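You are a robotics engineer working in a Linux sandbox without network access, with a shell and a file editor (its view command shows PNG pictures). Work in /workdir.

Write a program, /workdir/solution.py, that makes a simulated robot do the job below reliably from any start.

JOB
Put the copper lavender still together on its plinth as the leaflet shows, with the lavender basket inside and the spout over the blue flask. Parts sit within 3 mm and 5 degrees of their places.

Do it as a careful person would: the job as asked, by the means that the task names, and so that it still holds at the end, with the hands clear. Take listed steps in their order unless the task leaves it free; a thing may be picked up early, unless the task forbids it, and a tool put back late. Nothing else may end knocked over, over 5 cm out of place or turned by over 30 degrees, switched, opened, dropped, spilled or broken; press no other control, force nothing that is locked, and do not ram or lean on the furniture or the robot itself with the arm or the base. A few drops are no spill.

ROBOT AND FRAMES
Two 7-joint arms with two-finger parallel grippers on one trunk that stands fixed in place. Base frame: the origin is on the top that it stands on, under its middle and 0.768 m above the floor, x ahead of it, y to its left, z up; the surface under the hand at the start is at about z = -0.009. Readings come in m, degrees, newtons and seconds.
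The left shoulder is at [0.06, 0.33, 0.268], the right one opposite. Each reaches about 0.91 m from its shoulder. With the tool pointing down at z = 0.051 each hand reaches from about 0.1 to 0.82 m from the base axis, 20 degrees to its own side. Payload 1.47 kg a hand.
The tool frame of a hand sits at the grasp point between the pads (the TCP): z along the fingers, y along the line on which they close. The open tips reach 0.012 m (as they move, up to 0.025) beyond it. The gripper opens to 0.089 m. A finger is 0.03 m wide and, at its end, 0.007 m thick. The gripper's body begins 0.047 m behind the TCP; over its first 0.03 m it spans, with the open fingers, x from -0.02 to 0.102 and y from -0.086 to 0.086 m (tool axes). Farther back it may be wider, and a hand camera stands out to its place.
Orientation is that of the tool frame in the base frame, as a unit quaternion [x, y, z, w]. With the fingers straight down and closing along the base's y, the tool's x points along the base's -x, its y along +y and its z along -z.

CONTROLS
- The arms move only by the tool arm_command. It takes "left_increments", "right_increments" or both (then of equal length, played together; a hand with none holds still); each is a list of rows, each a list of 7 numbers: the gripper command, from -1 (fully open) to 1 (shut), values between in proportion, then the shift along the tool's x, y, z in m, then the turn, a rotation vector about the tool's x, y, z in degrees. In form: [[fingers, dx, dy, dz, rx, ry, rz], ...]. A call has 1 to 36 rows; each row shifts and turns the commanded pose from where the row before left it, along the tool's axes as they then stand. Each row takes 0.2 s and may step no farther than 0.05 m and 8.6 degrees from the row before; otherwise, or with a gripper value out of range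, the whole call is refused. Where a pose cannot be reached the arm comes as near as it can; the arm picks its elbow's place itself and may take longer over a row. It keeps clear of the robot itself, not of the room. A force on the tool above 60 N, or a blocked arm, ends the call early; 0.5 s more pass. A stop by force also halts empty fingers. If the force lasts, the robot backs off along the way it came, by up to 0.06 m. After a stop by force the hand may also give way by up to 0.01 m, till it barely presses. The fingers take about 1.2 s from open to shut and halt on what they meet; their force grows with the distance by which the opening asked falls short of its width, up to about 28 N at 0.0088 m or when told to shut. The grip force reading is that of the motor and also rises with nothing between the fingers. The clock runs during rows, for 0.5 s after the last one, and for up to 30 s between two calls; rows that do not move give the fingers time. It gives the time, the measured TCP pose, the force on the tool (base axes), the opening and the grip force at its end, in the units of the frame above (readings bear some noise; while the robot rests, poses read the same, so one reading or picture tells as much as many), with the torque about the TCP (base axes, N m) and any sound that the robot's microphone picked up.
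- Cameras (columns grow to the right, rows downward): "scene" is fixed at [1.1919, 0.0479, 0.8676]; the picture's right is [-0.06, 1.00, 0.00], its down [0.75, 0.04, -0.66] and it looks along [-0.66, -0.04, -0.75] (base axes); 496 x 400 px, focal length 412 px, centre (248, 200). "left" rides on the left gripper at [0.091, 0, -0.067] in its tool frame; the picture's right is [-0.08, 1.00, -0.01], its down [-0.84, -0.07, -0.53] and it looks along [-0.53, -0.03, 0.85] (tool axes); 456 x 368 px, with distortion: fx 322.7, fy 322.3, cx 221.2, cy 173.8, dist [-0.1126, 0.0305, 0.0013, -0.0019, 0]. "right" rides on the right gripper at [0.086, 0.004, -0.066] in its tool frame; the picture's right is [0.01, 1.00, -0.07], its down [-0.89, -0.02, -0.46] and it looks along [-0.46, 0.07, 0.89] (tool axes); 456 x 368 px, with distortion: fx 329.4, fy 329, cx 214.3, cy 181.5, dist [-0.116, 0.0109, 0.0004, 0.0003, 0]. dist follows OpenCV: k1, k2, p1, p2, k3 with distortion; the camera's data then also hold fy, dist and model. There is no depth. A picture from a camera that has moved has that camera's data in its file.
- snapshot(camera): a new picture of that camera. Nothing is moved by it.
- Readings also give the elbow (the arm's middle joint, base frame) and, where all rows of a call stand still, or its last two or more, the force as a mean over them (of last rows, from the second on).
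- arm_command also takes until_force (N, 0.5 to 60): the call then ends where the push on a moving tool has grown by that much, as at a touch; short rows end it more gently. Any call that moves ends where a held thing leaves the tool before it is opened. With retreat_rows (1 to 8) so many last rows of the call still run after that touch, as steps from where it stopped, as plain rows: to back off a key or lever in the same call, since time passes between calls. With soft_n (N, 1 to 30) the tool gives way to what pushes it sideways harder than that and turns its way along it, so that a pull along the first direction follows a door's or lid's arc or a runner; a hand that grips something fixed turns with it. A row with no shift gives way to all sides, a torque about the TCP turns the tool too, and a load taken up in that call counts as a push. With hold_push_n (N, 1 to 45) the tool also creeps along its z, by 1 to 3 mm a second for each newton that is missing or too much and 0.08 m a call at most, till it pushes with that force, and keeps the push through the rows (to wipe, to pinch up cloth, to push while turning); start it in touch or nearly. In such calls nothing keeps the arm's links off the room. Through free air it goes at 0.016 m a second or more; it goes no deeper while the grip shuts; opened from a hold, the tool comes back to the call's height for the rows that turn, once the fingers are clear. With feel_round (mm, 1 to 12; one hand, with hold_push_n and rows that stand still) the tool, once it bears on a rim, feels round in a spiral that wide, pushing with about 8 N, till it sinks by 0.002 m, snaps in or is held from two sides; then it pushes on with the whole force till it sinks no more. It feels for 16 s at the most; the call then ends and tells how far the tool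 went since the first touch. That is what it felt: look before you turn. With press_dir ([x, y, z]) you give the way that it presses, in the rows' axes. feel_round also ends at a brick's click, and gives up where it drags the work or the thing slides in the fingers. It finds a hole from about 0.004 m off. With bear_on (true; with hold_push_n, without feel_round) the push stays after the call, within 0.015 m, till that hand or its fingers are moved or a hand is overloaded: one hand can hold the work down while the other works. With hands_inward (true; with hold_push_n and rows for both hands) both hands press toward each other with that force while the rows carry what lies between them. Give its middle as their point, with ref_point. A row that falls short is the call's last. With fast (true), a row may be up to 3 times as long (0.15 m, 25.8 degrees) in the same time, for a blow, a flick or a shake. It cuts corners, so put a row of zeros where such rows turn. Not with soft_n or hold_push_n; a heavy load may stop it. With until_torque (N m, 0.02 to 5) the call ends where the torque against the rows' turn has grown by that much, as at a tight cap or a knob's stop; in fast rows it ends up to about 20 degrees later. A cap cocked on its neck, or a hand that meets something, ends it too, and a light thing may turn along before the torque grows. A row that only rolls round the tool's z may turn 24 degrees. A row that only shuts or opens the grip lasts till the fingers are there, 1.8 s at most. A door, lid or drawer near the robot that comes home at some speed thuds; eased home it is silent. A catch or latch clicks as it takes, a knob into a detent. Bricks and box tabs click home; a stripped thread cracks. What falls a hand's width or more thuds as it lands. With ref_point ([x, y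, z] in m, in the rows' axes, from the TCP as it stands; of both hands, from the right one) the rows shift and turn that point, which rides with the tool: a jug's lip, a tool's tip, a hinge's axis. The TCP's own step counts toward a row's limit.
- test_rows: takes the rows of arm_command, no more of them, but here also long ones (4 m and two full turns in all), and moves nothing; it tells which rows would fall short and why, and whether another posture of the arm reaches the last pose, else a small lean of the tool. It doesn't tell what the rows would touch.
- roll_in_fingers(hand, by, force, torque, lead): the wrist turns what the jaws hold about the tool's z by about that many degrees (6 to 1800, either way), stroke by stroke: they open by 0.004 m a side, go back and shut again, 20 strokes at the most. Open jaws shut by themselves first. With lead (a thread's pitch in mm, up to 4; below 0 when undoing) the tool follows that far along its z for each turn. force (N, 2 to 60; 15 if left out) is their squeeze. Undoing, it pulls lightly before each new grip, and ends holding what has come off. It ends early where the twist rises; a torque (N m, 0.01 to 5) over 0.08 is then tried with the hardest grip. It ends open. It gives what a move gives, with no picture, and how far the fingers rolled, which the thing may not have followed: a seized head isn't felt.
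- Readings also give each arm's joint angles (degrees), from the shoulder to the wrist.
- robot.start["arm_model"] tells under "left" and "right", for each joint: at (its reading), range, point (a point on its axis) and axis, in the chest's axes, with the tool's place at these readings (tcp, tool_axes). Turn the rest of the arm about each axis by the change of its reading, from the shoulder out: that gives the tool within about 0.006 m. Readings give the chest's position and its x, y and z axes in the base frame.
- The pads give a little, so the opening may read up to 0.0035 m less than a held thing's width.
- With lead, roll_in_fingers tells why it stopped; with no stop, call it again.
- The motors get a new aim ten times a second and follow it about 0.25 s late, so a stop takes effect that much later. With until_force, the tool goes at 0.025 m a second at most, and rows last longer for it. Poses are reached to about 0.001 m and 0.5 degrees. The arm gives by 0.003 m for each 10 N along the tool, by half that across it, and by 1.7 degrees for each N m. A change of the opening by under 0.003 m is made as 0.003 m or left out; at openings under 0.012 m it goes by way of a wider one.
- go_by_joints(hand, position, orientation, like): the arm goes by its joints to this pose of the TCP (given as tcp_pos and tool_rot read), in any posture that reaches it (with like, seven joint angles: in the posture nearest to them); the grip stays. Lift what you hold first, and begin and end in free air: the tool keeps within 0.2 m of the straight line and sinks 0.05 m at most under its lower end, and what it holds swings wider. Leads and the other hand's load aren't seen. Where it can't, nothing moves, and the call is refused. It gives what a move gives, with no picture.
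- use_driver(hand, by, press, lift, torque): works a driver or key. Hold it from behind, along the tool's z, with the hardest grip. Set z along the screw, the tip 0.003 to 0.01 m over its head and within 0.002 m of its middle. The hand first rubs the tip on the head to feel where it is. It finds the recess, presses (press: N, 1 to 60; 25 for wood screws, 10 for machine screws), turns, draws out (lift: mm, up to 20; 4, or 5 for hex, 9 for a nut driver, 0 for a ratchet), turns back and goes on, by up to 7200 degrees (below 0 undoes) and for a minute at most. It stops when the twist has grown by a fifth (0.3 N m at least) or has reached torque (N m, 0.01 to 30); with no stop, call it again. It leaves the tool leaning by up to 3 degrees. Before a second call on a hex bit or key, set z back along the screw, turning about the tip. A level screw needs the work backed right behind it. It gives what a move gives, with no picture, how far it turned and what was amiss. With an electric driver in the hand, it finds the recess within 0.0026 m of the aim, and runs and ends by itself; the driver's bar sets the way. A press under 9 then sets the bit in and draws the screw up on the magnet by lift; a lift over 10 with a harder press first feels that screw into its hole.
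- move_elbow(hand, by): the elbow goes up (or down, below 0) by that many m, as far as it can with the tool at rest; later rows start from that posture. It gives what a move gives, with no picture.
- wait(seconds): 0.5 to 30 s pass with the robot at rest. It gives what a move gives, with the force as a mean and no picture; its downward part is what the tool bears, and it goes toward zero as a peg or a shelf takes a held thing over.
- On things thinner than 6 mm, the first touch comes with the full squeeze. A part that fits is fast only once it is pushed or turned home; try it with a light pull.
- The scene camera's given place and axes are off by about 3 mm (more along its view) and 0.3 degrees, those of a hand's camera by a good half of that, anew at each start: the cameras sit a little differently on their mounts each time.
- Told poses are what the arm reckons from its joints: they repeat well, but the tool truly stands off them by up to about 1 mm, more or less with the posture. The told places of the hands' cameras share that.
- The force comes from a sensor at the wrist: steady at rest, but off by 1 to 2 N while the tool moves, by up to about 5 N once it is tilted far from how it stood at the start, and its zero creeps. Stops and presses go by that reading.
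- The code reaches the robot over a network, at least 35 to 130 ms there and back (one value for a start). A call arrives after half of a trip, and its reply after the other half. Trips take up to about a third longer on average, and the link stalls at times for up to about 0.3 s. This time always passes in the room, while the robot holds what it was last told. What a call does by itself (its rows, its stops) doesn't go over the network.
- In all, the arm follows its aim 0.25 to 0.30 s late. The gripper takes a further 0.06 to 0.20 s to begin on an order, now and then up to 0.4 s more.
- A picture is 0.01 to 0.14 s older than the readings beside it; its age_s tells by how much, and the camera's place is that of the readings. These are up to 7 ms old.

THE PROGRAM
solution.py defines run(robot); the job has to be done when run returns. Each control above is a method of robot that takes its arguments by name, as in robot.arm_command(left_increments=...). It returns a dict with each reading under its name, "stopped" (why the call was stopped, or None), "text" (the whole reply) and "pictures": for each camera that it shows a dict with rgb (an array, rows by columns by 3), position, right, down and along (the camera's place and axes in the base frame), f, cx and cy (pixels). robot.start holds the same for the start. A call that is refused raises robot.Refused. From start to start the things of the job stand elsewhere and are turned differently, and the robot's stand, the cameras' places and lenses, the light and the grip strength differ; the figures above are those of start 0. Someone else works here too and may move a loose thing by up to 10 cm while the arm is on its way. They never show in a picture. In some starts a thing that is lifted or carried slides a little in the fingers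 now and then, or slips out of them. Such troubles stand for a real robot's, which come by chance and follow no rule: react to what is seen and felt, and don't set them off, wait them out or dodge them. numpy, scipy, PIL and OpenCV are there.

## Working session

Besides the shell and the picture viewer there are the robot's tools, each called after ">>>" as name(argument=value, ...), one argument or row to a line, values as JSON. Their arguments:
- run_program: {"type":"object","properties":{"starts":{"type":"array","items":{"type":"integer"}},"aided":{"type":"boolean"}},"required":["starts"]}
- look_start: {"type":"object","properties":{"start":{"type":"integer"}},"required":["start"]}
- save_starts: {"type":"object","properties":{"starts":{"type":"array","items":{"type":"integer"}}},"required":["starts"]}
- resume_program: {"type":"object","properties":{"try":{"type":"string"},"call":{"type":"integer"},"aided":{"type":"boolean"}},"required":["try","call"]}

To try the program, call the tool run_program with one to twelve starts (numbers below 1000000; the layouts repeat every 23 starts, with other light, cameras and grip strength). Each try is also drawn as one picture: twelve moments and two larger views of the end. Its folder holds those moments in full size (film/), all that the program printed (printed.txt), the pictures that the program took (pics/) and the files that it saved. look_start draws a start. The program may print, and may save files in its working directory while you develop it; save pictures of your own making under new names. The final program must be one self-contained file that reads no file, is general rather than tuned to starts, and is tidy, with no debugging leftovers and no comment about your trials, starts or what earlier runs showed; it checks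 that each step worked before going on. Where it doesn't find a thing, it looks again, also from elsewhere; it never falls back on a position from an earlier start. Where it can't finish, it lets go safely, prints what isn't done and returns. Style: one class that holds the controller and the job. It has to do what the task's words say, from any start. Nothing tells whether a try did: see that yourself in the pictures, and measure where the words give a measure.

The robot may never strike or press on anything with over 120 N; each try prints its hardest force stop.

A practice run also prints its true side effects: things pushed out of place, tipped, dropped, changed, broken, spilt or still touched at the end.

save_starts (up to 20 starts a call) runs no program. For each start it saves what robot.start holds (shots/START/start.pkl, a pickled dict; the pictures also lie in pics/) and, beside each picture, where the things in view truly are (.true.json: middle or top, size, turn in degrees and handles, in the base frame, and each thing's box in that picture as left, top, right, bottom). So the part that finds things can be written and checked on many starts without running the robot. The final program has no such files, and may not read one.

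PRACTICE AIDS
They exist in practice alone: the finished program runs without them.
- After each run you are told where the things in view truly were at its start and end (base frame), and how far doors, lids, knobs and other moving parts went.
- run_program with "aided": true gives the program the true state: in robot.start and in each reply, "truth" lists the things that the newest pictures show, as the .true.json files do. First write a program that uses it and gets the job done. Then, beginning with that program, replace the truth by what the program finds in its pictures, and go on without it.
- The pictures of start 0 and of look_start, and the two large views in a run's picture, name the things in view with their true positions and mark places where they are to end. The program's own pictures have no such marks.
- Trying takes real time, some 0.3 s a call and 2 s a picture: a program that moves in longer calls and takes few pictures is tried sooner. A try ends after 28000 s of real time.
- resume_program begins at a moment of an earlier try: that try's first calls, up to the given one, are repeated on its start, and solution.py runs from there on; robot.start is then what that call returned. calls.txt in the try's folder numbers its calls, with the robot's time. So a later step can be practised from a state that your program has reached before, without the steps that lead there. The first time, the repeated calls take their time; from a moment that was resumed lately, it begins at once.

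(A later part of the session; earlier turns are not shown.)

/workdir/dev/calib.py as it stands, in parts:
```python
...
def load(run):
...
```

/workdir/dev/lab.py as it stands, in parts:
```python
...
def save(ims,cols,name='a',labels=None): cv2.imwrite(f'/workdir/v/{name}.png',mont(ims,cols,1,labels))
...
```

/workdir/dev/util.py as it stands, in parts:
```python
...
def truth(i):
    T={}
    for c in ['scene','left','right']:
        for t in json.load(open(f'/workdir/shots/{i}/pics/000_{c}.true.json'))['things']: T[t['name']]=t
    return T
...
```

View /workdir/runs/036_start1051/film.png

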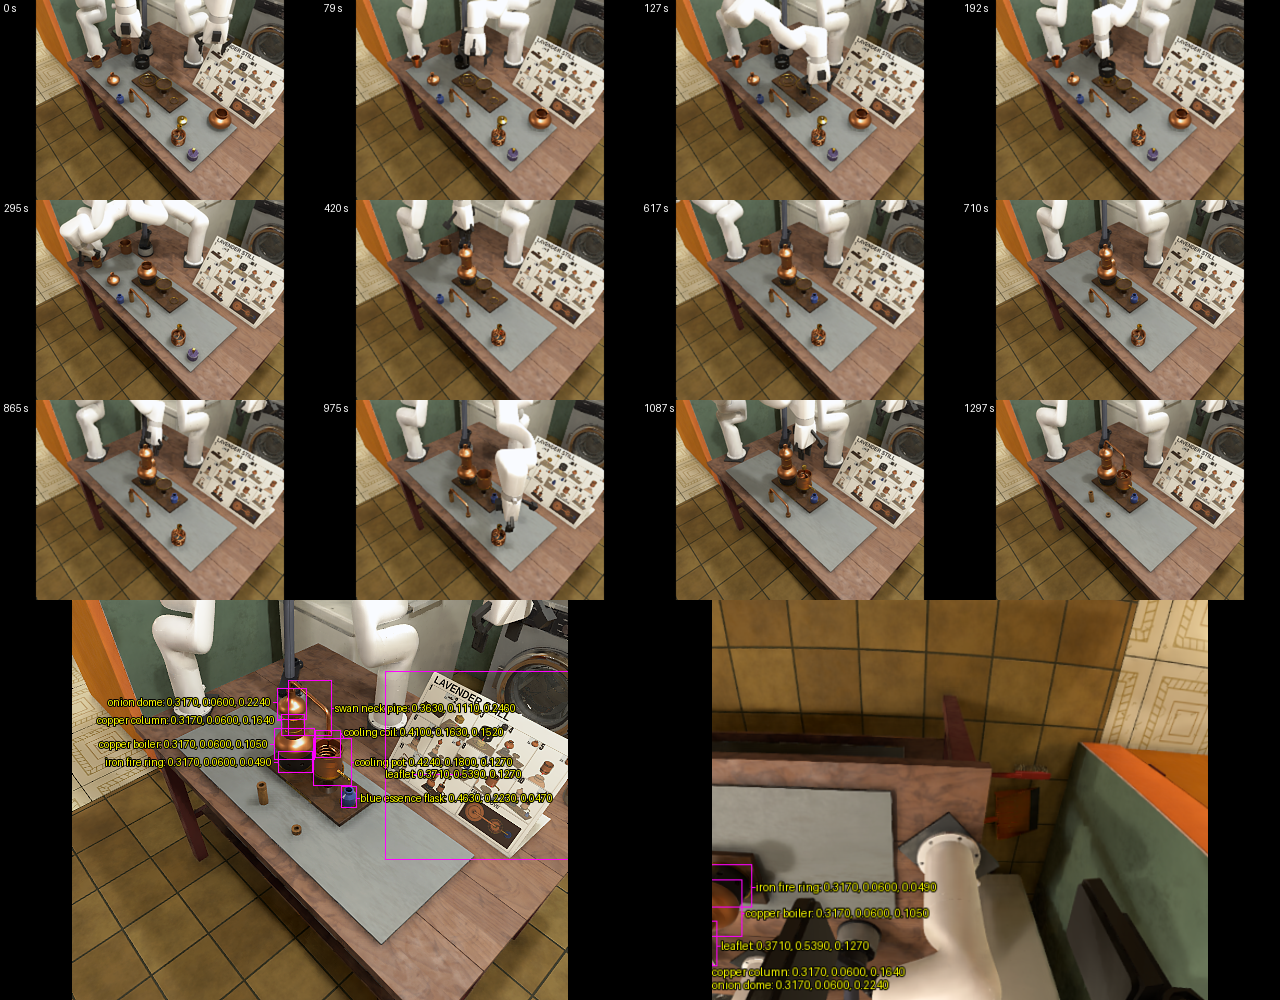

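```bash
cd /workdir/dev && cat > t28.py <<'EOF'
from lab import *
import json
from PIL import Image
F={1036:(364,-16,159),1037:(348,5,157),1038:(377,-6,161),1039:(393,-50,162),1040:(375,3,168),1041:(355,8,171),1042:(367,2,160),1043:(376,9,173),1044:(313,19,168),1045:(349,-9,164),1046:(442,-230,164),1051:(317,60,164)}
ims=[];lab=[]
for s,c in F.items():
    best={}
    for j in sorted(glob.glob(f'/workdir/runs/036_start{s}/pics/*.json')):
        if 'scene' in j: continue
        d=json.load(open(j))
        for kind,z in(('basket',c[2]+25),('burner',45+c[2]-160)):
            q=np.array([d['right'],d['down'],d['along']])@(np.array([c[0],c[1],z])/1000-d['position'])
            if not .14<q[2]<.3: continue
            u=q[:2]/q[2]*d['f']+[d['cx'],d['cy']]; r=.06*d['f']/q[2]
            if np.abs(u-[d['cx'],d['cy']]).max()>45: continue
            im=np.array(Image.open(j[:-4]+'png').convert('RGB').crop(tuple(np.int32([*(u-r),*(u+r)]))).resize((150,150))).astype(float)
            R,G,B=im[40:110,40:110].transpose(2,0,1)
            sc=np.mean((B>1.15*G)&(R>G)&(B>40)) if kind=='basket' else np.mean((G>.7*R)&(B<.6*G)&(G>60))
            if sc>.12 and (kind=='burner' and 'basket' not in best or kind=='basket'): best[kind]=im
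    end=np.array(Image.open(sorted(glob.glob(f'/workdir/runs/036_start{s}/film/*'))[-1]).convert('RGB').resize((186,150)))
    ims.append(np.hstack([np.uint8(255*(best.get(k,np.zeros((150,150,3)))/255)**.75) for k in('burner','basket')]+[end])[:,:,::-1].copy()); lab.append(str(s))
save(ims,3,'a',lab)
print('layout 7 scale',truth(7)['still plinth']['size'][0]/.316)
EOF
OMP_NUM_THREADS=1 python3 t28.py
```

```text
layout 7 scale 1.0
```

View /workdir/v/a.png

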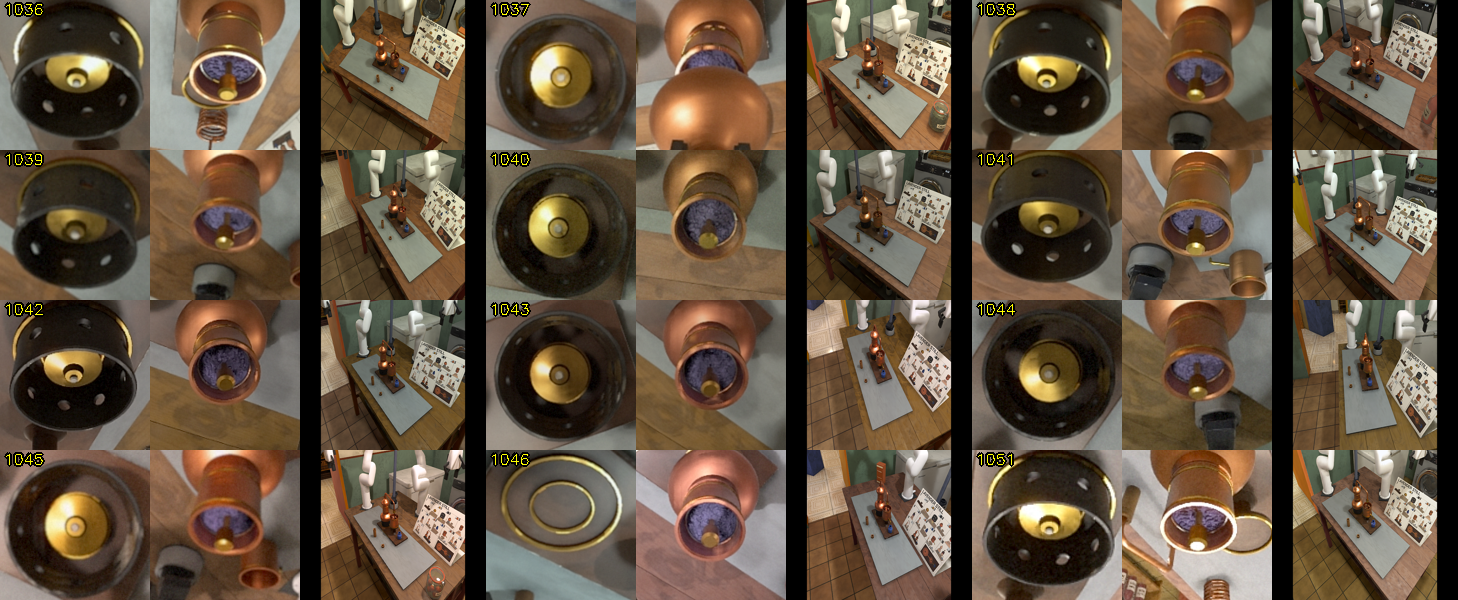

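```bash
cd /workdir/dev && cat > ends.txt <<'EOF'
1023 448 -141 86 598 -123 443 -229 444 -229 443 -229 443 -229 455 -25 451 -79 88 451 -99 86 447 -165 87
1024 492 -31 92 644 4 497 -122 498 -121 497 -121 497 -122 488 89 490 34 93 492 12 92 494 -56 92
1025 431 26 44 558 -66 365 -38 365 -37 365 -37 365 -37 517 109 478 71 44 462 55 43 413 9 44
1026 503 -159 93 651 -124 508 -249 507 -248 508 -248 508 -248 498 -42 501 -96 93 501 -118 91 504 -183 93
1027 445 11 50 584 -68 385 -59 385 -59 385 -59 386 -60 526 105 488 62 50 473 46 51 430 -7 50
1029 523 -139 95 668 -98 532 -226 531 -226 532 -227 532 -226 513 -24 516 -77 97 518 -98 93 525 -163 96
1031 427 61 48 557 -19 367 -5 366 -4 367 -4 366 -4 506 148 469 107 47 455 93 50 410 44 47
1032 500 -85 86 659 -68 494 -179 494 -178 494 -178 494 -178 509 37 505 -19 86 504 -41 86 498 -110 86
1033 359 150 51 493 79 304 82 304 82 305 81 305 80 432 240 397 199 53 385 182 53 344 131 52
1034 467 -171 84 627 -159 457 -265 456 -265 457 -265 457 -264 481 -48 474 -105 84 472 -126 85 464 -196 84
1035 472 46 47 606 -40 408 -22 408 -22 408 -22 409 -21 556 135 517 94 46 502 78 48 455 28 47
1036 425 55 50 565 -23 364 -16 364 -16 365 -16 365 -16 504 151 467 107 50 453 91 49 409 37 50
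1037 408 76 49 544 -3 349 5 348 5 348 6 348 5 487 168 450 125 50 437 108 49 393 57 49
1038 447 51 39 564 -49 377 -7 377 -7 377 -6 378 -5 539 125 497 91 39 482 78 39 430 36 39
1039 460 11 42 583 -82 393 -50 393 -50 393 -50 393 -50 549 91 507 54 42 492 40 44 442 -4 42
1040 445 63 40 567 -36 374 4 375 3 375 3 375 3 538 141 493 105 43 478 91 40 427 47 40
1041 427 67 39 550 -37 356 8 355 8 355 8 355 8 522 145 479 108 38 462 95 40 409 51 39
1042 428 68 47 559 -16 366 1 367 1 367 2 368 3 511 156 472 116 47 458 102 47 413 53 48
1043 436 77 49 569 -2 376 9 376 9 376 9 376 9 514 166 478 126 48 464 110 51 419 60 49
1044 382 82 41 509 -17 312 20 313 19 313 19 313 19 475 164 432 126 41 415 112 41 364 66 42
1045 411 59 47 546 -25 348 -9 348 -9 349 -9 349 -9 494 150 456 108 50 441 92 51 395 41 48
1046 448 -141 86 598 -123 443 -229 442 -230 442 -230 443 -231 456 -25 452 -80 87 450 -101 87 446 -166 87
1051 379 131 48 516 47 317 60 317 60 317 60 317 60 463 223 424 180 49 410 163 45 363 111 48
EOF
cat > t29.py <<'EOF'
from lab import *
import json
from PIL import Image
E=[]
for v in np.loadtxt('ends.txt'):
    k=truth(int(v[0])%23)['still plinth']['size'][0]/.316; a=np.radians(v[3])
    pts=np.vstack([v[6:16].reshape(5,2),v[16:].reshape(3,3)[:,:2]])-v[1:3]
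    E.append(pts@np.array([[np.cos(a),-np.sin(a)],[np.sin(a),np.cos(a)]])-k*np.array([[-91.2,0]]*4+[[120,0],[65.5,0],[43.2,0],[-24,0]]))
E=np.array(E); print('mean',E.mean(0).T,'\nsd',E.std(0).T,'\nmax',np.linalg.norm(E,axis=2).max(0))
ims=[];lab=[]
for j in sorted(glob.glob('/workdir/runs/036_start1046/pics/*.json')):
    d=json.load(open(j)); q=np.array([d['right'],d['down'],d['along']])@(np.array([.442,-.23,.05])-d['position'])
    if 'scene' in j or not .14<q[2]<.3: continue
    u=q[:2]/q[2]*d['f']+[d['cx'],d['cy']]; r=.06*d['f']/q[2]
    if np.abs(u-[d['cx'],d['cy']]).max()<25 and len(ims)<6:
        ims.append(np.array(Image.open(j[:-4]+'png').convert('RGB').crop(tuple(np.int32([*(u-r),*(u+r)]))).resize((150,150)))[:,:,::-1].copy()); lab.append(j.split('/')[-1][:3])
save(ims,6,'a',lab)
EOF
OMP_NUM_THREADS=1 python3 t29.py; cd ..; cmp solution.py dev/solution_036.py && python3 -c "import solution; print('imports ok')"; grep -n -i "start [0-9]\|trial\|earlier run\|debug\|TODO" solution.py; grep -c "^class" solution.py; grep -n "print(" solution.py
```

```text
mean [[ 0.15  0.24  0.37  0.46 -0.06 -1.13  0.04 -0.04]
 [-0.44 -0.36 -0.47 -0.59 -0.1   0.22  0.07 -0.06]] 
sd [[0.64 0.58 0.6  0.82 0.61 0.63 0.83 0.95]
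 [0.86 1.16 0.87 0.96 0.78 0.76 0.89 0.81]] 
max [2.13 2.95 2.38 2.78 1.93 2.7  2.46 2.9 ]
imports ok
3
2182:                print(f"Trying again: {trouble}.")
2191:            print(f"Giving up: {trouble}. Not done: {missing}.")
2197:                print(f"Not parked: {mishap}.")
```

View /workdir/v/a.png

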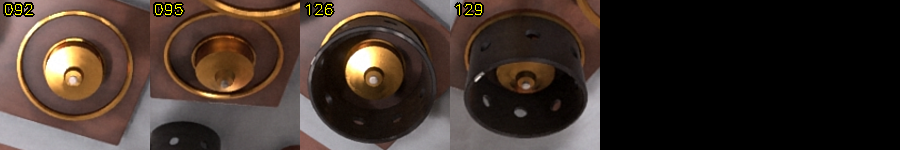

